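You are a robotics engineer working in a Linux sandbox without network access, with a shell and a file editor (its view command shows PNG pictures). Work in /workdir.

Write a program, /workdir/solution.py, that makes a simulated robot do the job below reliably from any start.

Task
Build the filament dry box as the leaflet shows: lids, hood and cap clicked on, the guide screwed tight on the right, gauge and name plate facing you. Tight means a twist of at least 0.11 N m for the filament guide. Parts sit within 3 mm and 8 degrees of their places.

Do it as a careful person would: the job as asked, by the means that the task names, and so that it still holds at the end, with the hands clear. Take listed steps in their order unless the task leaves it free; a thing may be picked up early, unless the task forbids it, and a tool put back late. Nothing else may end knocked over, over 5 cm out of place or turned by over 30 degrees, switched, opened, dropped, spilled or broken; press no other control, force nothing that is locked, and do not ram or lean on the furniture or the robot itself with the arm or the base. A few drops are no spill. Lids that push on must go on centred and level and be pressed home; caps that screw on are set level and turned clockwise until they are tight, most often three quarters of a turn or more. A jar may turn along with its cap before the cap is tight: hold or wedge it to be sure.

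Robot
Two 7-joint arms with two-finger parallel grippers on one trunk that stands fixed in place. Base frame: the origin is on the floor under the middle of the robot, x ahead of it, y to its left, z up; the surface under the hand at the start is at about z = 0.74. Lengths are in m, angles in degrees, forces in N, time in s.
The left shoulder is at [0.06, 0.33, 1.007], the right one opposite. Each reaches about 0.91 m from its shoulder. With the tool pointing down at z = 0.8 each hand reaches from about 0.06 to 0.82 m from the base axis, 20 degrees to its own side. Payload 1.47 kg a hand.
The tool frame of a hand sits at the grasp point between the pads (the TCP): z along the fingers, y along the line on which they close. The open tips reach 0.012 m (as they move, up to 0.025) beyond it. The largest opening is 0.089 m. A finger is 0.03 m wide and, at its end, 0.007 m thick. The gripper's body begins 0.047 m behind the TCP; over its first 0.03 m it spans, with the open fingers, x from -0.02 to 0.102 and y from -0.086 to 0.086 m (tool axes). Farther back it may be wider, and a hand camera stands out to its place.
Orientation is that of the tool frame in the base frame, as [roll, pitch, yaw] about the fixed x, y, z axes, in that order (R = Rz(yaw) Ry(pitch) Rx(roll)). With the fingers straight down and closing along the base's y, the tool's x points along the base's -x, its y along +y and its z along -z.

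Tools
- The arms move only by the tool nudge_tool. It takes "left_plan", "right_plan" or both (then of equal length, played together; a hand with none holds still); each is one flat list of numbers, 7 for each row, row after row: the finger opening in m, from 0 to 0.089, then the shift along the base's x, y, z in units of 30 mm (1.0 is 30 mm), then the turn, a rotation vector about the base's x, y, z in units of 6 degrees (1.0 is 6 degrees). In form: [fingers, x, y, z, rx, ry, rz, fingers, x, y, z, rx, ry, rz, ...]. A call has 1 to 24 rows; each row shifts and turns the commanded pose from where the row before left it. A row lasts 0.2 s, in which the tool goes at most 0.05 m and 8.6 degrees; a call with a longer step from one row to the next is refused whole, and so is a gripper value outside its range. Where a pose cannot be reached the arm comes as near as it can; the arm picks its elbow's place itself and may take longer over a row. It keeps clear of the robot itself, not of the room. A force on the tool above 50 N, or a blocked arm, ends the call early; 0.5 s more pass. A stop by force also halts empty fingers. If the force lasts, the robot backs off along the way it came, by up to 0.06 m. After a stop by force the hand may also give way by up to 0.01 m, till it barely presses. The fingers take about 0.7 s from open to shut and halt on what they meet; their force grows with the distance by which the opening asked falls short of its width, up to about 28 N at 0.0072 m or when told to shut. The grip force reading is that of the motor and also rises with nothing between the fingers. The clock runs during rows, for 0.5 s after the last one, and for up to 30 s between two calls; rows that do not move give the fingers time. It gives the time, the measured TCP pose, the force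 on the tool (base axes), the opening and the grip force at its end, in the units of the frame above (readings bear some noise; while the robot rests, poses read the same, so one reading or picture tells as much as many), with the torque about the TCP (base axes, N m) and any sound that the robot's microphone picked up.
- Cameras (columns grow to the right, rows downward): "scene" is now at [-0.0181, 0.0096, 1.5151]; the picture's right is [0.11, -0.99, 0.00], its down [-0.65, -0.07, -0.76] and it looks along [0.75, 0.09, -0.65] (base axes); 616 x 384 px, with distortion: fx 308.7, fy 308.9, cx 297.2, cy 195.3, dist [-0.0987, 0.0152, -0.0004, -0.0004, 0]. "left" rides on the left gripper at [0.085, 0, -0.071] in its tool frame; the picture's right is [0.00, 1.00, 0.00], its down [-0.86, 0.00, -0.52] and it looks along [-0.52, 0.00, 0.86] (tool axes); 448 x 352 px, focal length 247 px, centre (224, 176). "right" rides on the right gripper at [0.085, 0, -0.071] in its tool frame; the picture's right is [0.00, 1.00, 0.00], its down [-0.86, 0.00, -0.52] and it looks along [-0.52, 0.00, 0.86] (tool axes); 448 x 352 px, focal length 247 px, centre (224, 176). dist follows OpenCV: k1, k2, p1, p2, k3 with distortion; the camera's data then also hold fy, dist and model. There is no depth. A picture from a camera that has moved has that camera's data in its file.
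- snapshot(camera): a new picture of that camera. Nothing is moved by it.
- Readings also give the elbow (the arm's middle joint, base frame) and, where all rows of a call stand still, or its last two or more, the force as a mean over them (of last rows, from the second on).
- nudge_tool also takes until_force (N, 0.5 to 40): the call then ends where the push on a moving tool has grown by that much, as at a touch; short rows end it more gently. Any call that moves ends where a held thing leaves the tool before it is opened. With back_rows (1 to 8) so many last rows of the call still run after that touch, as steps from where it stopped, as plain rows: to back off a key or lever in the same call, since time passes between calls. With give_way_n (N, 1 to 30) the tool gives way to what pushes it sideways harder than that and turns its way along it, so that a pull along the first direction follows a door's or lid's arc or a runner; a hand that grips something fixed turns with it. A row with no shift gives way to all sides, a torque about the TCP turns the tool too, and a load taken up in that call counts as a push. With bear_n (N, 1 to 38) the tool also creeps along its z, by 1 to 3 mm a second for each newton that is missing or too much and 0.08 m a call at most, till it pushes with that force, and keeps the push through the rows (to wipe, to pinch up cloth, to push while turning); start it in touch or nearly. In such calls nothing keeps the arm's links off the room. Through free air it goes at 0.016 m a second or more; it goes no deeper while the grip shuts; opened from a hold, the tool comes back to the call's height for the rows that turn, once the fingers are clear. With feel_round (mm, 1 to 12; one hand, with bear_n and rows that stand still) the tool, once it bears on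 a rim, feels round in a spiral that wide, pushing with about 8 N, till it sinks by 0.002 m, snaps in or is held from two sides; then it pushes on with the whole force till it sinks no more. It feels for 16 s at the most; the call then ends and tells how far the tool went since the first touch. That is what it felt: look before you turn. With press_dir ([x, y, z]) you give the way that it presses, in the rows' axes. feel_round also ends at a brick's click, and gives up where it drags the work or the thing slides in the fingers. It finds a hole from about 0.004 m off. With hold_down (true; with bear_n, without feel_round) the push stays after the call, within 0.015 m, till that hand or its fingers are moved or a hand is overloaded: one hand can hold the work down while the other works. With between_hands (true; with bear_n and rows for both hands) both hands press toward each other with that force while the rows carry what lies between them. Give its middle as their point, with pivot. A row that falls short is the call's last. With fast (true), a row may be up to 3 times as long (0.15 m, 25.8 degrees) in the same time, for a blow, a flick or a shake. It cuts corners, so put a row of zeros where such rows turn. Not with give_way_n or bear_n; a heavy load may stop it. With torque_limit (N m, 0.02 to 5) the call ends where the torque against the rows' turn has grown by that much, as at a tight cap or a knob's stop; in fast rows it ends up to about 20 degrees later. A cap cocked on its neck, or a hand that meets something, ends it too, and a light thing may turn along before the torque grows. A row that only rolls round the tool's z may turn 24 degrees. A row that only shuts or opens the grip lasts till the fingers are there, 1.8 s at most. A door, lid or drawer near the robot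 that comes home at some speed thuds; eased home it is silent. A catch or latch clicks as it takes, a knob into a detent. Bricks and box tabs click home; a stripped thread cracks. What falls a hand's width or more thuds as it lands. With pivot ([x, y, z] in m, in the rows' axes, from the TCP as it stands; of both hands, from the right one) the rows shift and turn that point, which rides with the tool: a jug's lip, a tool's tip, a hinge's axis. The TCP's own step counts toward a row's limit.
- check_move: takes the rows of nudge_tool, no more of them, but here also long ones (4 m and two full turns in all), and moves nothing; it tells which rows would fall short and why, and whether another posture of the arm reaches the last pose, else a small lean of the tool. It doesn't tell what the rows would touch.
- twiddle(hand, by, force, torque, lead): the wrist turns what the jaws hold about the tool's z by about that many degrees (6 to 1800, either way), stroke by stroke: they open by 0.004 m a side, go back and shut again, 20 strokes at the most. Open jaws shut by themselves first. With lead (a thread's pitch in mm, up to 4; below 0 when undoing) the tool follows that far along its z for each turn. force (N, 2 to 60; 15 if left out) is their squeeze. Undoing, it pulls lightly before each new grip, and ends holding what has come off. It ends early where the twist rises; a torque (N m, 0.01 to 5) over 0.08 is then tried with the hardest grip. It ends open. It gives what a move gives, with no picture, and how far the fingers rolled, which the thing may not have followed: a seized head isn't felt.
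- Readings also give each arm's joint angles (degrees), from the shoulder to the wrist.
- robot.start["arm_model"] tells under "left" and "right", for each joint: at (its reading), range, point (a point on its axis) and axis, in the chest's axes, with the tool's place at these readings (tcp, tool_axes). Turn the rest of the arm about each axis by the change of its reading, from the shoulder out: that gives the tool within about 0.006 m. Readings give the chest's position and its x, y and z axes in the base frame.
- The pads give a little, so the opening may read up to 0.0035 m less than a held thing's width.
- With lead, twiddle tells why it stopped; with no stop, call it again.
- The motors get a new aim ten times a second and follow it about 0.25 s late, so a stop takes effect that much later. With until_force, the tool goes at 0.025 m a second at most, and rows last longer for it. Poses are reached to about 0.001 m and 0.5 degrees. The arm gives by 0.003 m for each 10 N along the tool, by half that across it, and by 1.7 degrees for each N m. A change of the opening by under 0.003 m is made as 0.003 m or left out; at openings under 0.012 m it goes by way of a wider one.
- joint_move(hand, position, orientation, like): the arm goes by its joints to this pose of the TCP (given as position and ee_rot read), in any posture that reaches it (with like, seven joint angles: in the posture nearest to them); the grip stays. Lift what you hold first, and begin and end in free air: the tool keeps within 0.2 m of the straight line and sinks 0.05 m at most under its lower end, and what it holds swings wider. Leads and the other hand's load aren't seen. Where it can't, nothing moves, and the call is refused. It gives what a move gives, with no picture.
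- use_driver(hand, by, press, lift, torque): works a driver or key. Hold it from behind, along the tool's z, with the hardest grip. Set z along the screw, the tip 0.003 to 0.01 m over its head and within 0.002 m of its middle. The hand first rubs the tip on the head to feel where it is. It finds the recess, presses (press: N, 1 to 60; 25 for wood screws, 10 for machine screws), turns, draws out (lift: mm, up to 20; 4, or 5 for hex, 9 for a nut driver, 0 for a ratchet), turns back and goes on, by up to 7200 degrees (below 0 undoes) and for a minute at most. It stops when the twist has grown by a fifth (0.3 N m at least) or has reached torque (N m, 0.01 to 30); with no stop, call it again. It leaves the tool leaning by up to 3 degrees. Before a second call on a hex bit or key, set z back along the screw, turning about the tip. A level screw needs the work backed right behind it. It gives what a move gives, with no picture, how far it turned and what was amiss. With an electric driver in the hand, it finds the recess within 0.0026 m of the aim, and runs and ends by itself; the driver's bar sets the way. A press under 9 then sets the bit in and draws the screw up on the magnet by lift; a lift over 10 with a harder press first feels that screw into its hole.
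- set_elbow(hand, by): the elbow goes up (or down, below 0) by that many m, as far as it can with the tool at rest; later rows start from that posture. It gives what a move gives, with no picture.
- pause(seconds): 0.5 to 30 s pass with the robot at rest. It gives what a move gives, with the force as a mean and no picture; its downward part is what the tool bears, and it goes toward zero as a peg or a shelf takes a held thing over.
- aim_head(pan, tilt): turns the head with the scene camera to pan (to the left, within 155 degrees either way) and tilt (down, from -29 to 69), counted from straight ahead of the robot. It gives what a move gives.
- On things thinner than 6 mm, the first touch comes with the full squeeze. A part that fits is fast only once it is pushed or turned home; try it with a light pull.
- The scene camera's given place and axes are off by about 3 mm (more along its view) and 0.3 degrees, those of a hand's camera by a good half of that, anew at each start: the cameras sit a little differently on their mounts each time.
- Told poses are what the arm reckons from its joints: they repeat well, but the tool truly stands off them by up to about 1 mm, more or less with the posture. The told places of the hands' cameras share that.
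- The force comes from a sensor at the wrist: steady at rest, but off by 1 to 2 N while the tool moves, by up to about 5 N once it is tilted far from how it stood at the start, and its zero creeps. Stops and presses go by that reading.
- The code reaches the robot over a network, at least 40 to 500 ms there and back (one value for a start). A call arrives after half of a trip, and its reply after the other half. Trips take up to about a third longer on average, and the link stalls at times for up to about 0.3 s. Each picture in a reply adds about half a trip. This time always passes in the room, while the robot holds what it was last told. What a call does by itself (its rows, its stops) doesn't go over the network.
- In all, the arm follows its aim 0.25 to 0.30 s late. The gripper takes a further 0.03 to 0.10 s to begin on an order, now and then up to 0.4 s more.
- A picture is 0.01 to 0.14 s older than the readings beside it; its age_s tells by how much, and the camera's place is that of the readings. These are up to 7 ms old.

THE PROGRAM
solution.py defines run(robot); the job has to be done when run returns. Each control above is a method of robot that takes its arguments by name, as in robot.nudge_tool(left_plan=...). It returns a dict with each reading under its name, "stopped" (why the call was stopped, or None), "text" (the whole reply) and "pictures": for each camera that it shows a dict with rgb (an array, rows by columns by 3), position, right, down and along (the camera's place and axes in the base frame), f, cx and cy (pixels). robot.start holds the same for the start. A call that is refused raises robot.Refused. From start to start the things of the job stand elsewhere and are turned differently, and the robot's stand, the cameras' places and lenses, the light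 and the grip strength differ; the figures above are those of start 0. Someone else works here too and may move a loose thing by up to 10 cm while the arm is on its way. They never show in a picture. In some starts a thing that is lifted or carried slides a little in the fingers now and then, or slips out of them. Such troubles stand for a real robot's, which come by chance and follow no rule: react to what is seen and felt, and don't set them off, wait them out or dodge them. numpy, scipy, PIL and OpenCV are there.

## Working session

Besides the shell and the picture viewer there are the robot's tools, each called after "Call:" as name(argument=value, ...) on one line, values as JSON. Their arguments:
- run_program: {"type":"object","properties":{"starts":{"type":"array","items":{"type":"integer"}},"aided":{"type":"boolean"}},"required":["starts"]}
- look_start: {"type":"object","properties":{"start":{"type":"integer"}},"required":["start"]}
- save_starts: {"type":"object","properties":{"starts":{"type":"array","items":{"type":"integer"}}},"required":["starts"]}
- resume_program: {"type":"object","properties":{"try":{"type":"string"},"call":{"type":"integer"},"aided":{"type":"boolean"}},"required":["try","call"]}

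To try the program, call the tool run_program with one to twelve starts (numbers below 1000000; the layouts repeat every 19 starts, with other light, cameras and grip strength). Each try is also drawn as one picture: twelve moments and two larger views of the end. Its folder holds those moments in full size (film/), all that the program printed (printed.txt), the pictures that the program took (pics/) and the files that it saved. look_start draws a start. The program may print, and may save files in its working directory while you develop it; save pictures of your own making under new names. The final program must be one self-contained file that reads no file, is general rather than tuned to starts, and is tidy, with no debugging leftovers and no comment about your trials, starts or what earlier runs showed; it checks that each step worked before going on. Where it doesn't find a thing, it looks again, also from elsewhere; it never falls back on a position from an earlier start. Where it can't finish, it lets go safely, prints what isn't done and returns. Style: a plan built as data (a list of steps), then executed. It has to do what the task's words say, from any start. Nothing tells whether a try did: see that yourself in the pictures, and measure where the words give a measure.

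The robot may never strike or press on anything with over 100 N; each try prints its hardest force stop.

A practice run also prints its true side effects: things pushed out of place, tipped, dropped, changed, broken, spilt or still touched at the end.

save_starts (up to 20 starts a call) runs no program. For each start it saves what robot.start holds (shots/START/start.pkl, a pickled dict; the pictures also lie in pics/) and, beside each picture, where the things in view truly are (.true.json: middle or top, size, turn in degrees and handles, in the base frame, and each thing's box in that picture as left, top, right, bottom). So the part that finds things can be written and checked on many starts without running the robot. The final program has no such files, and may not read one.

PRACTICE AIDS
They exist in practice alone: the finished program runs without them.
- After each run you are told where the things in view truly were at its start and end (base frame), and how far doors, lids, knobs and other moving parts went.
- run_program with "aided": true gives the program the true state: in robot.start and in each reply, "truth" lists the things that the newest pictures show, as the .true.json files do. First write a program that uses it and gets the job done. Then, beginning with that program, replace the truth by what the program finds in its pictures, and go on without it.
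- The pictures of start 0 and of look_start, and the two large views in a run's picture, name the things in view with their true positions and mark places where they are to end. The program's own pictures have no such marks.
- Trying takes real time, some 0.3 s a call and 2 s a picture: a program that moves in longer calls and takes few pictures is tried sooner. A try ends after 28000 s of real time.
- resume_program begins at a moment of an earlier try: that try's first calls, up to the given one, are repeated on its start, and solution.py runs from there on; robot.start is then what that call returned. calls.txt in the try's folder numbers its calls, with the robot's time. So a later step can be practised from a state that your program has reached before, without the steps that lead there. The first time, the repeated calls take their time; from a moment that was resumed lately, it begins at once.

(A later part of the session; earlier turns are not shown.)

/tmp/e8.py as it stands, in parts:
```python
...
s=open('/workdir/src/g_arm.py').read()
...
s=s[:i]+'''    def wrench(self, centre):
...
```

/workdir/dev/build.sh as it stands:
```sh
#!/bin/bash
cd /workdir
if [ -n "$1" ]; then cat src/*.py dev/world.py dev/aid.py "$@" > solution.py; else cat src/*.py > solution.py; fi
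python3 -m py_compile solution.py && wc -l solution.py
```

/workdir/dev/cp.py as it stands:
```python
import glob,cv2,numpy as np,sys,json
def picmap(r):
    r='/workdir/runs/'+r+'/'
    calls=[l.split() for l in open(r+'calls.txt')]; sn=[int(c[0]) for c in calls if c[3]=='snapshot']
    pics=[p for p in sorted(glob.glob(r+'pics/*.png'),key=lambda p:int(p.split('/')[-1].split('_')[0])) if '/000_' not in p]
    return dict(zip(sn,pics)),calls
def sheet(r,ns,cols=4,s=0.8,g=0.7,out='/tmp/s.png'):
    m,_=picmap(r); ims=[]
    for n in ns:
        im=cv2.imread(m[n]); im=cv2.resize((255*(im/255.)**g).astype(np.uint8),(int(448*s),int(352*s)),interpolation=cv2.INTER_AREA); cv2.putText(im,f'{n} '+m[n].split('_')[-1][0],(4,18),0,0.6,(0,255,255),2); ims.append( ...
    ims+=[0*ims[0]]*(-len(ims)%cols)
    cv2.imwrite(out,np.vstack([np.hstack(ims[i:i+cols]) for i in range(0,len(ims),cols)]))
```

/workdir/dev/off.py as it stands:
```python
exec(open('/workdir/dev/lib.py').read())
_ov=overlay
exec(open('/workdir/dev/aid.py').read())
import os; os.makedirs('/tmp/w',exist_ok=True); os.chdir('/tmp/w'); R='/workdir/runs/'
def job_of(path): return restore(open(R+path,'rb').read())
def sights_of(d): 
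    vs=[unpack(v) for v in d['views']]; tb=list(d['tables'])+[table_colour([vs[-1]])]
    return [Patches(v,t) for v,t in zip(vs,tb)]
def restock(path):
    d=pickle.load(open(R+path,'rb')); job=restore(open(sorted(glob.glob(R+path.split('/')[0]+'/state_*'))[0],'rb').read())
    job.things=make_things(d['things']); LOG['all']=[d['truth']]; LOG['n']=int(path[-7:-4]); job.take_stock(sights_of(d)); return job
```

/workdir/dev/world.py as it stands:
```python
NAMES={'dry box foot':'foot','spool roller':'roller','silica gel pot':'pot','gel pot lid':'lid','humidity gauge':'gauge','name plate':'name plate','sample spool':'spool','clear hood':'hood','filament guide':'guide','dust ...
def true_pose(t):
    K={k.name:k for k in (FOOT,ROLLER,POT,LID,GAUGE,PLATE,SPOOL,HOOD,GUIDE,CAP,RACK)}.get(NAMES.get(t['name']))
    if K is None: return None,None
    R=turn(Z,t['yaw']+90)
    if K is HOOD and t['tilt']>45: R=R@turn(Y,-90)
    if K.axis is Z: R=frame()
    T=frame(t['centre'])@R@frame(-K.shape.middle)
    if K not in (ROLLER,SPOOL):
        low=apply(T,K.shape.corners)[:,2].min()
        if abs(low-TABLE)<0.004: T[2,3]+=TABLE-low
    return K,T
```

```bash
cd /workdir; dev/build.sh; cp solution.py dev/clean_v4.py; awk 'length>125' solution.py | wc -l; python3 -m pyflakes solution.py 2>&1 | head; cat /tmp/sm.py | head -20; python3 /tmp/sm.py 2>&1 | tail -3
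```

```text
2114 solution.py
0
python3.13: No module named pyflakes
exec(open('/workdir/dev/off.py').read())
job=job_of('038_start122/state_232.pkl')
for f in('038_start122/250_locate_foot.pkl','038_start122/234_locate_lid.pkl','038_start124/379_locate_hood.pkl'):
    d=pickle.load(open(R+f,'rb')); job.things=make_things(d['things']); LOG['last']=d['truth']
    job.locate(job.things[d['i']],types.SimpleNamespace(table=d['table']),unpack(d['view']),0.005)
job=restock('038_start122/survey_280.pkl')
print([(t.kind.name,t.seat is not None,t.sure) for t in job.things])
job=job_of('038_start129/state_600.pkl'); g=[t for t in job.things if t.kind is GUIDE][0]
print((inverse(job.foot.T)@g.T)[:3,3]*1000,g.T[:3,3]*1000); job.made_fast(g); print((inverse(job.foot.T)@g.T)[:3,3]*1000,g.T[:3,3]*1000)
[('foot', True, False), ('roller', True, True), ('roller', True, True), ('pot', True, True), ('pot', True, True), ('pot', True, True), ('lid', True, True), ('roller rack', False, True), ('spool', False, True), ('hood', False, True), ('lid', False, True), ('lid', False, True), ('guide', False, True), ('cap', False, True), ('name plate', False, True), ('gauge', False, True)]
[ -4.2 -73.7 162.3] [ 705.5 -173.4  902.3]
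[  0.  -71.8 162.3] [ 705.5 -173.4  902.3]
```

Call:
run_program(starts=[181,183,184,185,186,187,188,189,190,191,192])

```text
start 181: the program ran to its end; ended at 1370 s after 686 calls; force stops 0; side effects: none; picture: runs/051_start181/film.png
truly, at the start (base frame, m): spool roller middle [0.557, 0.01, 0.763], turned -84.0 degrees; spool roller middle [0.565, -0.06, 0.763], turned -84.0 degrees; silica gel pot middle [0.626, 0.396, 0.76], turned 157.0 degrees; silica gel pot middle [0.521, 0.2, 0.76], turned 170.0 degrees; silica gel pot middle [0.755, 0.176, 0.76], turned -165.0 degrees; humidity gauge middle [0.601, -0.175, 0.756], turned -96.0 degrees; name plate middle [0.523, -0.204, 0.752], turned -16.0 degrees; sample spool middle [0.839, 0.154, 0.806], turned -103.0 degrees; gel pot lid middle [0.53, 0.141, 0.745], turned -122.0 degrees; gel pot lid middle [0.722, 0.278, 0.745], turned -122.0 degrees; gel pot lid middle [0.56, 0.353, 0.745], turned -86.0 degrees; clear hood middle [0.771, -0.325, 0.789], turned 140.0 degrees; filament guide middle [0.594, -0.282, 0.755], turned -1.0 degrees; dust cap middle [0.572, -0.391, 0.748], turned 100.0 degrees; roller holder middle [0.561, -0.024, 0.751], turned -84.0 degrees; dry box foot middle [0.7, 0.0, 0.756], turned -90.0 degrees
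truly, at the end (base frame, m): spool roller middle [0.71, 0.034, 0.767], turned -90.0 degrees; spool roller middle [0.71, -0.035, 0.767], turned -90.0 degrees; silica gel pot middle [0.688, 0.076, 0.77], turned 126.0 degrees; silica gel pot middle [0.731, -0.078, 0.77], turned 138.0 degrees; silica gel pot middle [0.732, 0.077, 0.77], turned -165.0 degrees; humidity gauge middle [0.684, -0.075, 0.766], turned -90.0 degrees; name plate middle [0.643, -0.001, 0.762], turned -90.0 degrees; sample spool middle [0.71, -0.001, 0.827], turned -90.0 degrees; gel pot lid middle [0.731, -0.078, 0.79], turned -154.0 degrees; gel pot lid middle [0.732, 0.077, 0.79], turned -137.0 degrees; gel pot lid middle [0.688, 0.076, 0.79], turned -101.0 degrees; clear hood middle [0.71, -0.001, 0.836], turned -90.0 degrees; filament guide middle [0.71, -0.073, 0.917], turned 15.0 degrees; dust cap middle [0.71, -0.073, 0.932], turned 115.0 degrees
the lid clicked
the lid clicked
the lid clicked
the hood clicked
the guide is tight at 0.29 N m
the cap clicked

start 183: the program ran to its end; ended at 1108 s after 653 calls; force stops 0; side effects: none; picture: runs/051_start183/film.png
truly, at the start (base frame, m): spool roller middle [0.53, -0.013, 0.763], turned -92.0 degrees; spool roller middle [0.527, -0.083, 0.763], turned -92.0 degrees; silica gel pot middle [0.808, 0.049, 0.76], turned -114.0 degrees; silica gel pot middle [0.796, 0.207, 0.76], turned 97.0 degrees; silica gel pot middle [0.599, 0.247, 0.76], turned 123.0 degrees; humidity gauge middle [0.513, -0.197, 0.756], turned 137.0 degrees; name plate middle [0.546, -0.149, 0.752], turned 166.0 degrees; sample spool middle [0.673, 0.138, 0.806], turned -128.0 degrees; gel pot lid middle [0.548, 0.112, 0.745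], turned 148.0 degrees; gel pot lid middle [0.542, 0.223, 0.745], turned -86.0 degrees; gel pot lid middle [0.501, 0.301, 0.745], turned 160.0 degrees; clear hood middle [0.731, -0.271, 0.789], turned -2.0 degrees; filament guide middle [0.585, -0.381, 0.755], turned -44.0 degrees; dust cap middle [0.606, -0.441, 0.748], turned 34.0 degrees; roller holder middle [0.528, -0.047, 0.751], turned -92.0 degrees; spool holder middle [0.673, 0.138, 0.753], turned -128.0 degrees
truly, at the end (base frame, m): spool roller middle [0.71, -0.016, 0.767], turned -90.0 degrees; spool roller middle [0.709, -0.085, 0.767], turned -90.0 degrees; silica gel pot middle [0.732, 0.026, 0.77], turned -115.0 degrees; silica gel pot middle [0.731, -0.128, 0.77], turned 95.0 degrees; silica gel pot middle [0.688, 0.026, 0.77], turned 109.0 degrees; humidity gauge middle [0.684, -0.126, 0.766], turned -90.0 degrees; name plate middle [0.644, -0.05, 0.762], turned -90.0 degrees; sample spool middle [0.71, -0.051, 0.827], turned -90.0 degrees; gel pot lid middle [0.732, 0.026, 0.79], turned 132.0 degrees; gel pot lid middle [0.731, -0.128, 0.79], turned -162.0 degrees; gel pot lid middle [0.688, 0.026, 0.79], turned 130.0 degrees; clear hood middle [0.71, -0.051, 0.836], turned -90.0 degrees; filament guide middle [0.709, -0.123, 0.917], turned -30.0 degrees; dust cap middle [0.709, -0.123, 0.932], turned 64.0 degrees
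the lid clicked
the lid clicked
the lid clicked
the hood clicked
the guide is tight at 0.32 N m
the cap clicked

start 184: the program ran to its end; ended at 1230 s after 676 calls; force stops 0; side effects: none; picture: runs/051_start184/film.png
truly, at the start (base frame, m): spool roller middle [0.557, 0.082, 0.763], turned -104.0 degrees; spool roller middle [0.539, 0.015, 0.763], turned -104.0 degrees; silica gel pot middle [0.626, 0.201, 0.76], turned 71.0 degrees; silica gel pot middle [0.505, 0.374, 0.76], turned 88.0 degrees; humidity gauge middle [0.626, -0.156, 0.756], turned -80.0 degrees; name plate middle [0.568, -0.123, 0.752], turned -171.0 degrees; sample spool middle [0.676, 0.311, 0.806], turned -97.0 degrees; gel pot lid middle [0.513, 0.195, 0.745], turned 102.0 degrees; gel pot lid middle [0.564, 0.177, 0.745], turned 1.0 degrees; gel pot lid middle [0.594, 0.397, 0.745], turned 100.0 degrees; clear hood middle [0.767, -0.233, 0.789], turned 0.0 degrees; filament guide middle [0.552, -0.187, 0.755], turned 117.0 degrees; dust cap middle [0.674, -0.372, 0.748], turned -69.0 degrees; roller holder middle [0.548, 0.049, 0.751], turned -104.0 degrees; dry box foot middle [0.7, 0.05, 0.756], turned -90.0 degrees; spool holder middle [0.676, 0.311, 0.753], turned -97.0 degrees
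truly, at the end (base frame, m): spool roller middle [0.709, 0.084, 0.767], turned -90.0 degrees; spool roller middle [0.709, 0.015, 0.767], turned -90.0 degrees; silica gel pot middle [0.688, 0.126, 0.77], turned 73.0 degrees; silica gel pot middle [0.731, -0.027, 0.77], turned -69.0 degrees; humidity gauge middle [0.684, -0.026, 0.766], turned -90.0 degrees; name plate middle [0.644, 0.049, 0.762], turned -89.0 degrees; sample spool middle [0.709, 0.049, 0.827], turned -90.0 degrees; gel pot lid middle [0.731, -0.027, 0.79], turned 87.0 degrees; gel pot lid middle [0.732, 0.126, 0.79], turned 1.0 degrees; gel pot lid middle [0.688, 0.126, 0.79], turned 70.0 degrees; clear hood middle [0.709, 0.049, 0.836], turned -90.0 degrees; filament guide middle [0.709, -0.023, 0.917], turned 133.0 degrees; dust cap middle [0.709, -0.023, 0.932], turned -39.0 degrees
the lid clicked
the lid clicked
the lid clicked
the hood clicked
the guide is tight at 0.35 N m
the cap clicked

start 185: the program ran to its end; ended at 1414 s after 716 calls; force stops 0; side effects: none; picture: runs/051_start185/film.png
truly, at the start (base frame, m): spool roller middle [0.546, 0.096, 0.763], turned -99.0 degrees; spool roller middle [0.536, 0.027, 0.763], turned -99.0 degrees; silica gel pot middle [0.706, 0.228, 0.76], turned 69.0 degrees; silica gel pot middle [0.559, 0.351, 0.76], turned -63.0 degrees; silica gel pot middle [0.864, 0.138, 0.76], turned 148.0 degrees; humidity gauge middle [0.478, -0.099, 0.756], turned -81.0 degrees; name plate middle [0.572, -0.041, 0.752], turned 138.0 degrees; sample spool middle [0.797, 0.243, 0.806], turned -103.0 degrees; gel pot lid middle [0.6, 0.245, 0.745], turned -81.0 degrees; gel pot lid middle [0.524, 0.229, 0.745], turned 103.0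 degrees; gel pot lid middle [0.508, 0.406, 0.745], turned -175.0 degrees; clear hood middle [0.761, -0.227, 0.789], turned -27.0 degrees; filament guide middle [0.568, -0.231, 0.755], turned 25.0 degrees; dust cap middle [0.521, -0.282, 0.748], turned -77.0 degrees; roller holder middle [0.541, 0.062, 0.751], turned -99.0 degrees; dry box foot middle [0.7, 0.05, 0.756], turned -90.0 degrees
truly, at the end (base frame, m): spool roller middle [0.71, 0.084, 0.767], turned -90.0 degrees; spool roller middle [0.709, 0.015, 0.767], turned -90.0 degrees; silica gel pot middle [0.687, 0.127, 0.77], turned -78.0 degrees; silica gel pot middle [0.731, -0.027, 0.77], turned 145.0 degrees; humidity gauge middle [0.683, -0.025, 0.766], turned -90.0 degrees; name plate middle [0.644, 0.05, 0.762], turned -90.0 degrees; sample spool middle [0.709, 0.05, 0.827], turned -90.0 degrees; gel pot lid middle [0.732, 0.127, 0.79], turned -81.0 degrees; gel pot lid middle [0.731, -0.027, 0.79], turned 88.0 degrees; gel pot lid middle [0.687, 0.127, 0.79], turned 155.0 degrees; clear hood middle [0.709, 0.05, 0.836], turned -90.0 degrees; filament guide middle [0.709, -0.022, 0.917], turned 40.0 degrees; dust cap middle [0.709, -0.022, 0.932], turned -45.0 degrees
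the pot is not where it was; looking again
the lid clicked
the lid clicked
the lid clicked
the hood clicked
the guide is tight at 0.34 N m
the cap clicked

start 186: the program ran to its end; ended at 2289 s after 1150 calls; force stops 0; side effects: none; picture: runs/051_start186/film.png
truly, at the start (base frame, m): spool roller middle [0.525, -0.145, 0.763], turned -93.0 degrees; spool roller middle [0.521, -0.215, 0.763], turned -93.0 degrees; silica gel pot middle [0.814, 0.253, 0.76], turned -34.0 degrees; silica gel pot middle [0.585, 0.131, 0.76], turned -74.0 degrees; silica gel pot middle [0.687, 0.281, 0.76], turned -176.0 degrees; humidity gauge middle [0.593, -0.229, 0.756], turned -104.0 degrees; name plate middle [0.55, -0.284, 0.752], turned -117.0 degrees; sample spool middle [0.826, 0.093, 0.806], turned -61.0 degrees; gel pot lid middle [0.558, 0.073, 0.745], turned -20.0 degrees; gel pot lid middle [0.674, 0.102, 0.745], turned -45.0 degrees; gel pot lid middle [0.551, 0.189, 0.745], turned -89.0 degrees; clear hood middle [0.76, -0.362, 0.789], turned -68.0 degrees; filament guide middle [0.551, -0.342, 0.755], turned -26.0 degrees; dust cap middle [0.713, -0.572, 0.748], turned 15.0 degrees; roller holder middle [0.523, -0.179, 0.751], turned -93.0 degrees; dry box foot middle [0.7, -0.1, 0.756], turned -90.0 degrees
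truly, at the end (base frame, m): spool roller middle [0.71, -0.067, 0.767], turned -90.0 degrees; spool roller middle [0.71, -0.136, 0.767], turned -90.0 degrees; silica gel pot middle [0.731, -0.179, 0.77], turned -66.0 degrees; silica gel pot middle [0.732, -0.024, 0.77], turned -90.0 degrees; silica gel pot middle [0.688, -0.024, 0.77], turned 154.0 degrees; humidity gauge middle [0.684, -0.176, 0.766], turned -90.0 degrees; name plate middle [0.644, -0.101, 0.762], turned -90.0 degrees; sample spool middle [0.709, -0.101, 0.827], turned -90.0 degrees; gel pot lid middle [0.731, -0.179, 0.79], turned -24.0 degrees; gel pot lid middle [0.732, -0.024, 0.79], turned -46.0 degrees; gel pot lid middle [0.688, -0.024, 0.79], turned -104.0 degrees; clear hood middle [0.71, -0.101, 0.836], turned -90.0 degrees; filament guide middle [0.709, -0.173, 0.917], turned -11.0 degrees; dust cap middle [0.709, -0.173, 0.932], turned 46.0 degrees
the lid clicked
the lid is not where it was; looking again
the lid clicked
the lid clicked
the right arm was stopped in row 7 (right hand): the held thing left the tool; the commanded pose is now the measured one; looking again
no free way for the gauge; looking again
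no free way for the gauge; looking again
no free way for the gauge; looking again
no free way for the gauge; looking again
no free way for the gauge; looking again
the hood clicked
the guide is tight at 0.36 N m
the cap clicked

start 187: the program ran to its end; ended at 1235 s after 681 calls; force stops 0; side effects: none; picture: runs/051_start187/film.png
truly, at the start (base frame, m): spool roller middle [0.622, 0.118, 0.763], turned -95.0 degrees; spool roller middle [0.617, 0.048, 0.763], turned -95.0 degrees; silica gel pot middle [0.638, -0.023, 0.76], turned -104.0 degrees; silica gel pot middle [0.576, 0.374, 0.76], turned -8.0 degrees; silica gel pot middle [0.723, 0.473, 0.76], turned 18.0 degrees; humidity gauge middle [0.564, -0.035, 0.756], turned -55.0 degrees; name plate middle [0.631, -0.105, 0.752], turned -10.0 degrees; sample spool middle [0.841, 0.287, 0.806], turned -59.0 degrees; gel pot lid middle [0.637, 0.2, 0.745], turned 133.0 degrees; gel pot lid middle [0.577, 0.203, 0.745], turned 46.0 degrees; gel pot lid middle [0.579, 0.438, 0.745], turned -16.0 degrees; clear hood middle [0.801, -0.266, 0.789], turned -1.0 degrees; filament guide middle [0.626, -0.229, 0.755], turned -58.0 degrees; dust cap middle [0.577, -0.266, 0.748], turned 147.0 degrees; roller holder middle [0.619, 0.084, 0.751], turned -95.0 degrees; dry box foot middle [0.75, 0.05, 0.756], turned -90.0 degrees
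truly, at the end (base frame, m): spool roller middle [0.761, 0.083, 0.767], turned -90.0 degrees; spool roller middle [0.759, 0.014, 0.767], turned -90.0 degrees; silica gel pot middle [0.782, -0.028, 0.77], turned -39.0 degrees; silica gel pot middle [0.738, 0.126, 0.77], turned -12.0 degrees; humidity gauge middle [0.734, -0.026, 0.766], turned -90.0 degrees; name plate middle [0.694, 0.049, 0.762], turned -90.0 degrees; sample spool middle [0.76, 0.049, 0.827], turned -90.0 degrees; gel pot lid middle [0.782, 0.126, 0.79], turned 132.0 degrees; gel pot lid middle [0.782, -0.028, 0.79], turned 15.0 degrees; gel pot lid middle [0.738, 0.126, 0.79], turned -46.0 degrees; clear hood middle [0.76, 0.049, 0.836], turned -90.0 degrees; filament guide middle [0.759, -0.023, 0.917], turned -43.0 degrees; dust cap middle [0.759, -0.023, 0.932], turned 161.0 degrees
the lid clicked
the lid clicked
the lid clicked
the hood clicked
the guide is tight at 0.45 N m
the cap clicked

start 188: the program ran to its end; ended at 1364 s after 724 calls; force stops 0; side effects: none; picture: runs/051_start188/film.png
truly, at the start (base frame, m): spool roller middle [0.552, 0.056, 0.763], turned -81.0 degrees; spool roller middle [0.564, -0.013, 0.763], turned -81.0 degrees; silica gel pot middle [0.857, 0.201, 0.76], turned 131.0 degrees; silica gel pot middle [0.535, 0.281, 0.76], turned 81.0 degrees; silica gel pot middle [0.506, 0.35, 0.76], turned 90.0 degrees; humidity gauge middle [0.559, -0.107, 0.756], turned -34.0 degrees; name plate middle [0.631, -0.149, 0.752], turned 68.0 degrees; sample spool middle [0.704, 0.25, 0.806], turned -81.0 degrees; gel pot lid middle [0.551, 0.157, 0.745], turned 77.0 degrees; gel pot lid middle [0.595, 0.215, 0.745], turned 98.0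 degrees; gel pot lid middle [0.635, 0.38, 0.745], turned -144.0 degrees; clear hood middle [0.806, -0.209, 0.826], turned -115.0 degrees; filament guide middle [0.557, -0.285, 0.755], turned 19.0 degrees; dust cap middle [0.599, -0.375, 0.748], turned 82.0 degrees; roller holder middle [0.558, 0.022, 0.751], turned -81.0 degrees; dry box foot middle [0.7, 0.05, 0.756], turned -90.0 degrees
truly, at the end (base frame, m): spool roller middle [0.708, 0.083, 0.767], turned -91.0 degrees; spool roller middle [0.708, 0.014, 0.767], turned -91.0 degrees; silica gel pot middle [0.729, -0.029, 0.77], turned 50.0 degrees; silica gel pot middle [0.687, 0.126, 0.77], turned 89.0 degrees; humidity gauge middle [0.682, -0.025, 0.766], turned -90.0 degrees; name plate middle [0.643, 0.05, 0.762], turned -91.0 degrees; sample spool middle [0.708, 0.049, 0.827], turned -91.0 degrees; gel pot lid middle [0.729, -0.029, 0.79], turned 61.0 degrees; gel pot lid middle [0.731, 0.126, 0.79], turned 112.0 degrees; gel pot lid middle [0.687, 0.126, 0.79], turned -176.0 degrees; clear hood middle [0.708, 0.049, 0.836], turned -90.0 degrees; filament guide middle [0.708, -0.023, 0.917], turned 34.0 degrees; dust cap middle [0.708, -0.023, 0.932], turned 111.0 degrees
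the lid clicked
the lid clicked
the lid is not where it was; looking again
the lid clicked
the hood is not where it was; looking again
the hood clicked
the guide is tight at 0.41 N m
the cap clicked

start 189: the program ran to its end; ended at 1136 s after 678 calls; force stops 0; side effects: none; picture: runs/051_start189/film.png
truly, at the start (base frame, m): spool roller middle [0.603, 0.101, 0.763], turned -91.0 degrees; spool roller middle [0.602, 0.031, 0.763], turned -91.0 degrees; silica gel pot middle [0.655, 0.386, 0.76], turned 57.0 degrees; silica gel pot middle [0.848, 0.4, 0.76], turned -18.0 degrees; humidity gauge middle [0.553, -0.094, 0.756], turned 44.0 degrees; name plate middle [0.566, -0.169, 0.752], turned -14.0 degrees; sample spool middle [0.707, 0.256, 0.806], turned -112.0 degrees; gel pot lid middle [0.602, 0.182, 0.745], turned 26.0 degrees; gel pot lid middle [0.559, 0.243, 0.745], turned 77.0 degrees; gel pot lid middle [0.622, 0.311, 0.745], turned -44.0 degrees; clear hood middle [0.792, -0.271, 0.789], turned 46.0 degrees; filament guide middle [0.616, -0.255, 0.755], turned -93.0 degrees; dust cap middle [0.606, -0.316, 0.748], turned 119.0 degrees; roller holder middle [0.603, 0.067, 0.751], turned -91.0 degrees; dry box foot middle [0.75, 0.05, 0.756], turned -90.0 degrees; spool holder middle [0.707, 0.256, 0.753], turned -112.0 degrees
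truly, at the end (base frame, m): spool roller middle [0.759, 0.083, 0.767], turned -90.0 degrees; spool roller middle [0.759, 0.014, 0.767], turned -90.0 degrees; silica gel pot middle [0.781, -0.029, 0.77], turned 26.0 degrees; silica gel pot middle [0.738, 0.126, 0.77], turned -17.0 degrees; humidity gauge middle [0.733, -0.026, 0.766], turned -91.0 degrees; name plate middle [0.694, 0.049, 0.762], turned -91.0 degrees; sample spool middle [0.759, 0.049, 0.828], turned -90.0 degrees; gel pot lid middle [0.782, 0.125, 0.79], turned 11.0 degrees; gel pot lid middle [0.781, -0.029, 0.79], turned 78.0 degrees; gel pot lid middle [0.738, 0.126, 0.79], turned -92.0 degrees; clear hood middle [0.759, 0.049, 0.836], turned -90.0 degrees; filament guide middle [0.759, -0.023, 0.917], turned -78.0 degrees; dust cap middle [0.759, -0.023, 0.932], turned 148.0 degrees
the lid clicked
the lid clicked
the lid clicked
the hood clicked
the guide is tight at 0.37 N m
the cap clicked

start 190: the program ran to its end; ended at 554 s after 217 calls; force stops 0; side effects: none; picture: runs/051_start190/film.png
truly, at the start (base frame, m): spool roller middle [0.478, 0.131, 0.763], turned -95.0 degrees; spool roller middle [0.473, 0.061, 0.763], turned -95.0 degrees; silica gel pot middle [0.621, 0.263, 0.76], turned 141.0 degrees; silica gel pot middle [0.621, 0.355, 0.76], turned 167.0 degrees; silica gel pot middle [0.776, -0.013, 0.76], turned 50.0 degrees; humidity gauge middle [0.479, -0.017, 0.756], turned 158.0 degrees; name plate middle [0.471, -0.158, 0.752], turned 4.0 degrees; sample spool middle [0.73, 0.197, 0.806], turned -74.0 degrees; gel pot lid middle [0.514, 0.253, 0.745], turned -49.0 degrees; gel pot lid middle [0.514, 0.312, 0.745], turned -88.0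 degrees; gel pot lid middle [0.484, 0.386, 0.745], turned -168.0 degrees; clear hood middle [0.72, -0.271, 0.789], turned 43.0 degrees; filament guide middle [0.47, -0.269, 0.755], turned -162.0 degrees; dust cap middle [0.521, -0.264, 0.748], turned -90.0 degrees; roller holder middle [0.476, 0.097, 0.751], turned -95.0 degrees; spool holder middle [0.73, 0.197, 0.753], turned -74.0 degrees
truly, at the end (base frame, m): spool roller middle [0.478, 0.131, 0.763], turned -95.0 degrees; spool roller middle [0.647, 0.051, 0.767], turned -46.0 degrees; silica gel pot middle [0.621, 0.263, 0.76], turned 141.0 degrees; silica gel pot middle [0.621, 0.355, 0.76], turned 167.0 degrees; silica gel pot middle [0.776, -0.013, 0.76], turned 50.0 degrees; humidity gauge middle [0.479, -0.017, 0.756], turned 158.0 degrees; name plate middle [0.471, -0.158, 0.752], turned 4.0 degrees; sample spool middle [0.73, 0.197, 0.806], turned -74.0 degrees; gel pot lid middle [0.514, 0.253, 0.745], turned -49.0 degrees; gel pot lid middle [0.514, 0.312, 0.745], turned -88.0 degrees; gel pot lid middle [0.484, 0.386, 0.745], turned -168.0 degrees; clear hood middle [0.72, -0.271, 0.789], turned 43.0 degrees; filament guide middle [0.47, -0.269, 0.755], turned -162.0 degrees; dust cap middle [0.521, -0.264, 0.748], turned -90.0 degrees
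the right arm was stopped in row 12 (right hand): the held thing left the tool; the commanded pose is now the measured one; looking again
no way to bring the roller to its place; looking again
no way to bring the roller to its place; looking again
no way to bring the roller to its place; looking again
no way to bring the roller to its place; looking again
no way to bring the roller to its place; looking again
no way to bring the roller to its place; looking again
not done: place the roller
not done: place the roller
not done: place the pot
not done: place the pot
not done: place the pot
not done: place the lid
not done: click the lid
not done: place the lid
not done: click the lid
not done: place the lid
not done: click the lid
not done: place the gauge
not done: place the name plate
not done: place the spool
not done: place the hood
not done: click the hood
not done: place the guide
not done: screw the guide
not done: place the cap
not done: click the cap

start 191: the program ran to its end; ended at 1267 s after 695 calls; force stops 0; side effects: none; picture: runs/051_start191/film.png
truly, at the start (base frame, m): spool roller middle [0.669, -0.003, 0.763], turned -87.0 degrees; spool roller middle [0.673, -0.073, 0.763], turned -87.0 degrees; silica gel pot middle [0.609, 0.086, 0.76], turned -112.0 degrees; silica gel pot middle [0.617, 0.255, 0.76], turned -105.0 degrees; silica gel pot middle [0.773, 0.286, 0.76], turned -153.0 degrees; humidity gauge middle [0.634, -0.16, 0.756], turned 59.0 degrees; name plate middle [0.746, -0.262, 0.752], turned 160.0 degrees; sample spool middle [0.768, 0.134, 0.806], turned -110.0 degrees; gel pot lid middle [0.596, 0.031, 0.745], turned 177.0 degrees; gel pot lid middle [0.69, 0.097, 0.745], turned -176.0 degrees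; gel pot lid middle [0.62, 0.144, 0.745], turned 84.0 degrees; clear hood middle [0.857, -0.373, 0.826], turned -97.0 degrees; filament guide middle [0.666, -0.244, 0.755], turned 90.0 degrees; dust cap middle [0.647, -0.289, 0.748], turned -105.0 degrees; roller holder middle [0.671, -0.037, 0.751], turned -87.0 degrees; spool holder middle [0.768, 0.134, 0.753], turned -110.0 degrees
truly, at the end (base frame, m): spool roller middle [0.808, -0.135, 0.767], turned -91.0 degrees; spool roller middle [0.809, -0.066, 0.767], turned -91.0 degrees; silica gel pot middle [0.832, -0.024, 0.77], turned -128.0 degrees; silica gel pot middle [0.788, -0.024, 0.77], turned -136.0 degrees; silica gel pot middle [0.83, -0.178, 0.77], turned 177.0 degrees; humidity gauge middle [0.783, -0.175, 0.766], turned -90.0 degrees; name plate middle [0.744, -0.101, 0.762], turned -91.0 degrees; sample spool middle [0.809, -0.101, 0.827], turned -91.0 degrees; gel pot lid middle [0.83, -0.178, 0.79], turned 162.0 degrees; gel pot lid middle [0.832, -0.024, 0.79], turned 168.0 degrees; gel pot lid middle [0.788, -0.024, 0.79], turned 69.0 degrees; clear hood middle [0.809, -0.101, 0.836], turned -91.0 degrees; filament guide middle [0.808, -0.173, 0.917], turned 89.0 degrees; dust cap middle [0.808, -0.173, 0.932], turned -75.0 degrees
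not all parts are to be seen; looking again
the lid clicked
the lid clicked
the lid clicked
the hood clicked
the guide is tight at 0.35 N m
the cap clicked

start 192: the program ran to its end; ended at 1147 s after 644 calls; force stops 0; side effects: none; picture: runs/051_start192/film.png
truly, at the start (base frame, m): spool roller middle [0.568, 0.117, 0.763], turned -111.0 degrees; spool roller middle [0.542, 0.052, 0.763], turned -111.0 degrees; silica gel pot middle [0.659, -0.101, 0.76], turned 151.0 degrees; silica gel pot middle [0.623, 0.506, 0.76], turned 158.0 degrees; silica gel pot middle [0.714, 0.365, 0.76], turned -105.0 degrees; humidity gauge middle [0.59, -0.031, 0.756], turned 99.0 degrees; name plate middle [0.477, -0.073, 0.752], turned 125.0 degrees; sample spool middle [0.843, 0.17, 0.806], turned -55.0 degrees; gel pot lid middle [0.685, 0.23, 0.745], turned 136.0 degrees; gel pot lid middle [0.617, 0.289, 0.745], turned -41.0 degrees; gel pot lid middle [0.539, 0.265, 0.745], turned 110.0 degrees; clear hood middle [0.677, -0.268, 0.789], turned -64.0 degrees; filament guide middle [0.514, -0.26, 0.755], turned 11.0 degrees; dust cap middle [0.516, -0.33, 0.748], turned 35.0 degrees; roller holder middle [0.555, 0.085, 0.751], turned -111.0 degrees; dry box foot middle [0.7, 0.05, 0.756], turned -90.0 degrees
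truly, at the end (base frame, m): spool roller middle [0.71, 0.083, 0.767], turned -91.0 degrees; spool roller middle [0.708, 0.014, 0.767], turned -91.0 degrees; silica gel pot middle [0.729, -0.029, 0.77], turned 150.0 degrees; silica gel pot middle [0.688, 0.126, 0.77], turned 128.0 degrees; humidity gauge middle [0.682, -0.026, 0.766], turned -91.0 degrees; name plate middle [0.643, 0.049, 0.762], turned -91.0 degrees; sample spool middle [0.71, 0.048, 0.827], turned -91.0 degrees; gel pot lid middle [0.732, 0.125, 0.79], turned 136.0 degrees; gel pot lid middle [0.729, -0.029, 0.79], turned -72.0 degrees; gel pot lid middle [0.688, 0.126, 0.79], turned 110.0 degrees; clear hood middle [0.709, 0.048, 0.836], turned -91.0 degrees; filament guide middle [0.708, -0.024, 0.917], turned 41.0 degrees; dust cap middle [0.708, -0.024, 0.932], turned 66.0 degrees
the lid clicked
the lid clicked
the lid clicked
the hood clicked
the guide is tight at 0.33 N m
the cap clicked
```

```bash
cd /workdir; cmp solution.py dev/clean_v4.py; python3 -c "
exec(open('/workdir/dev/cp.py').read())
for r in ('051_start190','051_start186'):
    m,calls=picmap(r)
    print(r,[k for k in m if 'scene' in m[k]])
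m,calls=picmap('051_start190'); print([(k,m[k].split('_')[-1][0]) for k in m if 29<k<110])
m,calls=picmap('051_start186'); print([(k,m[k].split('_')[-1][0]) for k in m if 330<k<560])
"; sed -n 76,131p src/d_parts.py; sed -n 141,206p src/d_parts.py
```

```text
051_start190 [30, 67, 111, 138, 163, 190, 217]
051_start186 [29, 188, 309, 396, 461, 529, 597, 665]
[(30, 's'), (33, 'r'), (36, 'r'), (44, 'l'), (46, 'l'), (48, 'l'), (51, 'l'), (53, 'l'), (56, 'r'), (58, 'r'), (60, 'r'), (63, 'r'), (65, 'r'), (67, 's'), (70, 'r'), (72, 'r'), (76, 'r'), (81, 'l'), (86, 'l'), (88, 'l'), (90, 'l'), (93, 'l'), (96, 'l'), (99, 'r'), (101, 'r'), (103, 'r'), (106, 'r'), (109, 'r')]
[(333, 'r'), (337, 'r'), (346, 'r'), (351, 'l'), (354, 'l'), (358, 'l'), (360, 'l'), (371, 'l'), (373, 'l'), (375, 'l'), (378, 'l'), (381, 'l'), (384, 'r'), (386, 'r'), (388, 'r'), (391, 'r'), (394, 'r'), (396, 's'), (399, 'r'), (403, 'r'), (405, 'r'), (409, 'r'), (412, 'r'), (417, 'l'), (420, 'l'), (425, 'l'), (427, 'l'), (438, 'l'), (440, 'l'), (442, 'l'), (445, 'l'), (447, 'l'), (450, 'r'), (452, 'r'), (454, 'r'), (457, 'r'), (459, 'r'), (461, 's'), (464, 'r'), (466, 'r'), (471, 'l'), (476, 'r'), (479, 'r'), (484, 'l'), (487, 'l'), (492, 'l'), (494, 'l'), (505, 'l'), (507, 'l'), (509, 'l'), (512, 'l'), (514, 'l'), (517, 'r'), (519, 'r'), (521, 'r'), (524, 'r'), (527, 'r'), (529, 's'), (532, 'r'), (534, 'r'), (539, 'l'), (544, 'r'), (546, 'r'), (551, 'l'), (554, 'l'), (558, 'l')]
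    def levelled(self, T):
        """The same pose, with a round part turned about its axis until its y is level."""
        if self.axis is None or self.stands_round(T):
            return T
        axis = T[:3, :3] @ self.axis
        return frame(T[:3, 3]) @ turn(Z, heading(axis)) @ turn(Y, angle_between(axis, Z) - angle_between(self.axis, Z))


def foot_shape():
    solids = painted(DARK, box((-54.7, 54.8), (-106.5, 106.5), (0, 10), "plain"),
                     box((-74.8, -54), (-107.5, 107.5), (0, 9)), or_else=GREY)
    lines, circles = rectangle(0, 0, 49.4, 101.4, 10), []
    for x, y, outer, inner, top, lip in ((0, 0, (54.8, 106.5), (49.4, 101.4), 17, 14.4),
                                         (-26, -75, (10.6, 20.6), (7.4, 17.4), 17.8, 16.3),
                                         (-65.8, 0, (7.6, 28.5), (4.7, 25.4), 16.3, 14.8)):
        solids += walls(x, y, outer, inner, (9, lip), "plain")
        solids += walls(x, y, outer, np.array(outer) - 1.5, (lip, top), "plain")
        lines += rectangle(x, y, *outer, top) + rectangle(x, y, *inner, lip)
    lines += rectangle(0, 0, 55.5, 107.8, 1)
    for x, y in RINGS:
        solids.append(cylinder(18.6, (10, 17.7), x, y, "glass", bore=15.5))
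        circles += [(x, y, 17.7, 18.6), (x, y, 15.7, 15.5)]
    for x, y in itertools.product((-31, 31), (-34, 34)):
        solids += [box((x - 3, x + 3), (y + s * 4.5, y + s * 10), (10, 31.5)) for s in (-1, 1)]
        solids.append(box((x - 3, x + 3), (y - 10, y + 10), (10, 22.5)))
    return Shape(solids, lines, circles)


def hood_shape():
    outer, inner = (48.4, 100.3), (46.4, 98.3)
    solids = painted(ORANGE, box((-7.8, 7.8), (-29.2, 29.2), (149.6, 172)))
    solids += painted(DARK, box((-48.4, 48.4), (-100.3, 100.3), (147.6, 149.6)), or_else=GREY)
    solids += painted(YELLOW, cylinder(9, (149.6, 153), 0, -71.8), cylinder(4, (153, 163), 0, -71.8), or_else=ORANGE)
    solids += [box((a * 45.4, a * 48.4), (b * 97.3, b * 100.3), (9.5, 147.6)) for a in (-1, 1) for b in (-1, 1)]
    solids += walls(0, 0, outer, inner, (0, 9.5), "plain") + walls(0, 0, outer, inner, (9.5, 147.6), "glass")
    return Shape(solids, rectangle(0, 0, *outer, 0) + rectangle(0, 0, *outer, 9.5))


RINGS = ((22, 77), (22, -77), (-22, 77))
LID_HEIGHT = 43.3
ROUND = [turn(Z, a) for a in range(0, 360, 15)]
LEANS = (0, 8, 15, 22, 30, 38, 45)
CROSSWISE = turn(Z, 90)

ROUND_RESTS = (frame(), turn(Y, 90), turn(Y, 180))
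BLOCK_RESTS = (frame(), turn(Y, 90), turn(X, 90))
HOOD_RESTS = (frame(), turn(Y, -90), turn(Y, 90))
ALL_YAWS = range(0, 360, 15)

FOOT = Kind("foot", foot_shape(), yaws=range(-75, 91, 15))
ROLLER = Kind("roller",
              Shape(painted(ORANGE, drum(10, (-24, 24)), drum(14, (-26.5, -24)), drum(14, (24, 26.5)))
                    + [drum(4, (-34, 34))]),
              [turn(Z, 0), turn(Z, 180)], X, pinches(frame(), 20, 13, (0, 8, 15, 21, 26), sides=(0,)),
              [g for a in (-40, -20, 0, 20, 40) for g in pinches(turn(X, a), 20, 7, (-25, 0, 25), cost=0.6, sides=(0,))],
              usual=[mm(z=8.5)])
           rests=ROUND_RESTS, yaws=ALL_YAWS, proud=1.2)
JAR = Kind("pot with its lid",
           Shape(painted(TEAL, cylinder(15.45, (33.3, 43.6))) + [cylinder(14.8, (43.6, 44.2))]
                 + painted(WHITE | GREY, cylinder(15, (0, 33.3)), or_else=ORANGE)),
           ROUND, Z, pinches(mm(z=38), 31.2, 12, LEANS, sides=(0,)), all_round(mm(z=22.1), 31, 31, 44.2),
           rests=ROUND_RESTS, yaws=ALL_YAWS, parts=(POT, LID))
GAUGE = Kind("gauge", Shape(painted(WHITE | GREY, box((-7, 7), (-17, 17), (0, 32)))),
             grasps=pinches(mm(z=26) @ CROSSWISE, 14, 12, (-15, 0, 15, 30), cost=0.1)
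             + pinches(mm(z=28), 34, 6.5, (-15,) + LEANS),
             spare=all_round(mm(z=16), 34, 14, 32) + all_round(mm(z=16) @ CROSSWISE, 14, 34, 32), rests=BLOCK_RESTS)
PLATE = Kind("name plate", Shape(painted(YELLOW, box((-4, 4), (-25, 25), (0, 24)))),
             grasps=pinches(mm(z=18) @ CROSSWISE, 8, 7, (-15, 0, 15, 30)) + pinches(mm(z=18), 50, 9, (-15,) + LEANS),
             spare=all_round(mm(z=12), 50, 8, 24) + all_round(mm(z=12) @ CROSSWISE, 8, 50, 24), rests=BLOCK_RESTS)
SPOOL = Kind("spool",
             Shape(painted(GREEN, drum(52, (-19, 19), 26))
                   + painted(GREEN, drum(60, (-22, -19), 26), drum(60, (19, 22), 26), or_else=DARK)),
             [turn(Z, a) @ turn(X, b) for a in (0, 180) for b in range(0, 360, 20)], X,
             pinches(mm(z=43) @ CROSSWISE, 44, 17, (0, 20, 40), depth=10, sides=(0,)),
             [g for s in (-1, 1) for g in pinches(mm(-20.5, s * 38, 2.4), 44, 22, (60, 72), 18, 1.0, (0,))],
             usual=[mm(z=6)], rests=(frame(), turn(Y, 90)))
HOOD = Kind("hood", hood_shape(),
            grasps=pinches(mm(z=164), 60, 12, range(-75, 76, 15), depth=8)
            + pinches(mm(z=169), 60, 11, (-90, 90), depth=10)
            + pinches(mm(z=164) @ CROSSWISE, 16, 12, (0, 15, 30), cost=0.2),
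            hauls=[g for a in (-1, 1) for b in (-1, 1) for g in pinches(
                mm(a * 20, b * 99.5, 8) @ turn(X, 180) @ turn(Z, 90 + a * 90), 3, 16, (30, 42), 10, sides=(0,))]
            + [g for a in (-20, 20) for g in pinches(mm(z=173) @ turn(Z, a), 61, 16, (90,), 16)],
            usual=HOOD_RESTS, rests=HOOD_RESTS, yaws=ALL_YAWS, proud=1.2)
GUIDE = Kind("guide",
             Shape(painted(BLUE, cylinder(11.8, (0, 11)), cylinder(13, (11, 21)), cylinder(5, (21, 30))),
                   circles=[(0, 0, 0, 4.7)]),
             ROUND, Z, pinches(mm(z=16), 26, 11, LEANS, depth=5, sides=(0,)), all_round(mm(z=15), 26, 26, 30),
             rests=ROUND_RESTS[:2], yaws=ALL_YAWS, proud=4.8)
CAP = Kind("cap",
           Shape(painted(RED, cylinder(8.95, (0, 14.6)), cylinder(7.5, (14.6, 16), look="plain")),
                 circles=[(0, 0, 0, 5.3), (0, 0, 16, 7.5)]),
           ROUND, Z, pinches(mm(z=11), 18, 8, LEANS, sides=(0,)),
           all_round(mm(z=8), 18, 18, 16) + pinches(mm(z=11), 18, 8, (90,), 5),
           rests=ROUND_RESTS, yaws=ALL_YAWS, proud=1.2)
MARKED = (GAUGE, PLATE)

RACK = Kind("roller rack", Shape(painted(WHITE | GREY, box((-38, 38), (-60, 60), (0, 5)), or_else=DARK)
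                                 + [box((a * 28, a * 35), (b * 24, b * 46), (5, 23), "plain")
                                    for a in (-1, 1) for b in (-1, 1)]))
SPOOL_HOLDER = Shape(painted(WHITE | GREY, box((-30, 30), (-52, 52), (-66, -39))))


class Thing:
    """A part and where it was last seen; once built in, its seat and whether it has been made fast.

    It is `sure` while it is known how it lies, `upset` if that had to be found out anew,
    and `faced` once the marks on its front have been seen.
    """

    def __init__(self, kind, T, sure):
        self.kind, self.T, self.sure, self.upset = kind, T, sure, False
        self.seat, self.pressed, self.fast, self.faced = None, False, False, kind not in MARKED

    @property
    def body(self):
        tippy = self.seat is None and self.kind in (SPOOL, HOOD)
        return self.kind.shape.with_berth(0.004 * tippy), self.T

    @property
    def centre(self):
        return apply(self.T, self.kind.shape.middle)
```

```bash
cd /workdir; python3 -c "
exec(open('/workdir/dev/cp.py').read())
sheet('051_start190',[70,72,76,81],4,1.0,out='/tmp/a.png')
sheet('051_start186',[346,351,358,360],4,1.0,out='/tmp/b.png')
sheet('051_start186',[399,420,425,427],4,1.0,out='/tmp/c.png')
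cv2.imwrite('/tmp/s.png',np.vstack([cv2.imread(f'/tmp/{x}.png') for x in 'abc']))
"
```

```text
(no output)
```

View /tmp/s.png

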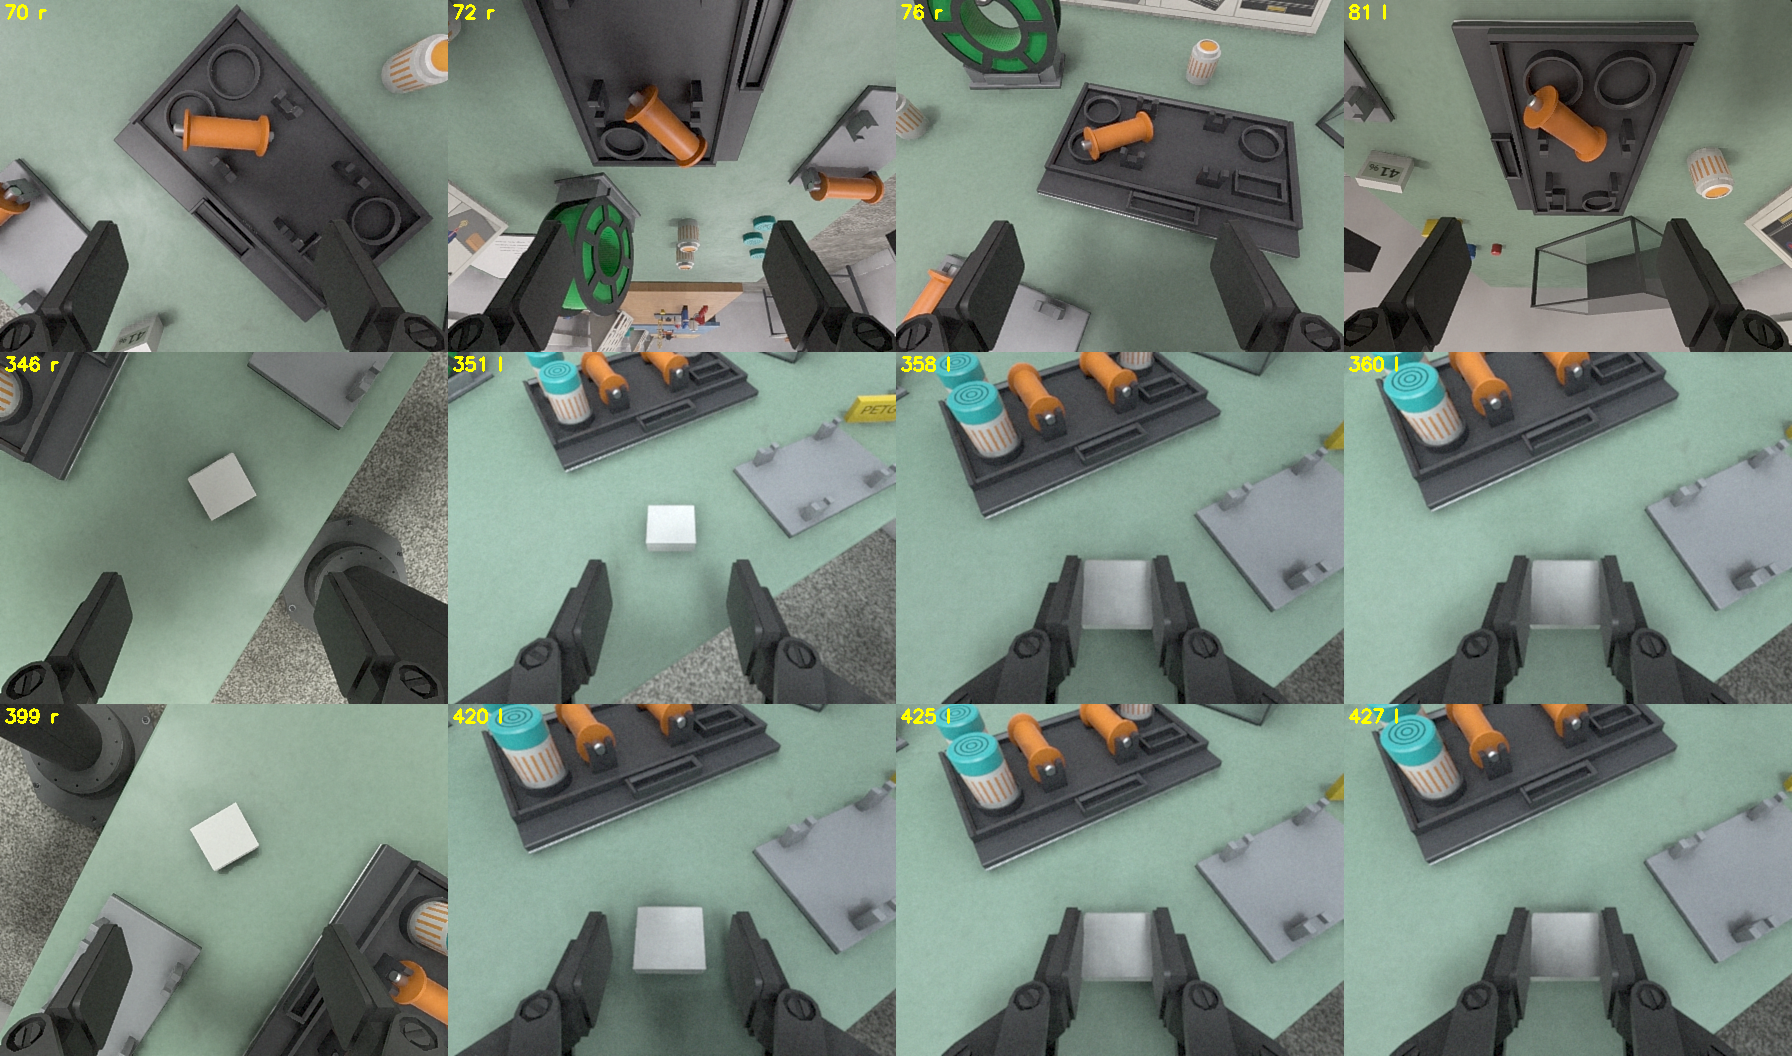

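```bash
cd /workdir; dev/build.sh dev/none.py; echo "PATIENCE=3" >> solution.py
```

```text
2256 solution.py
```

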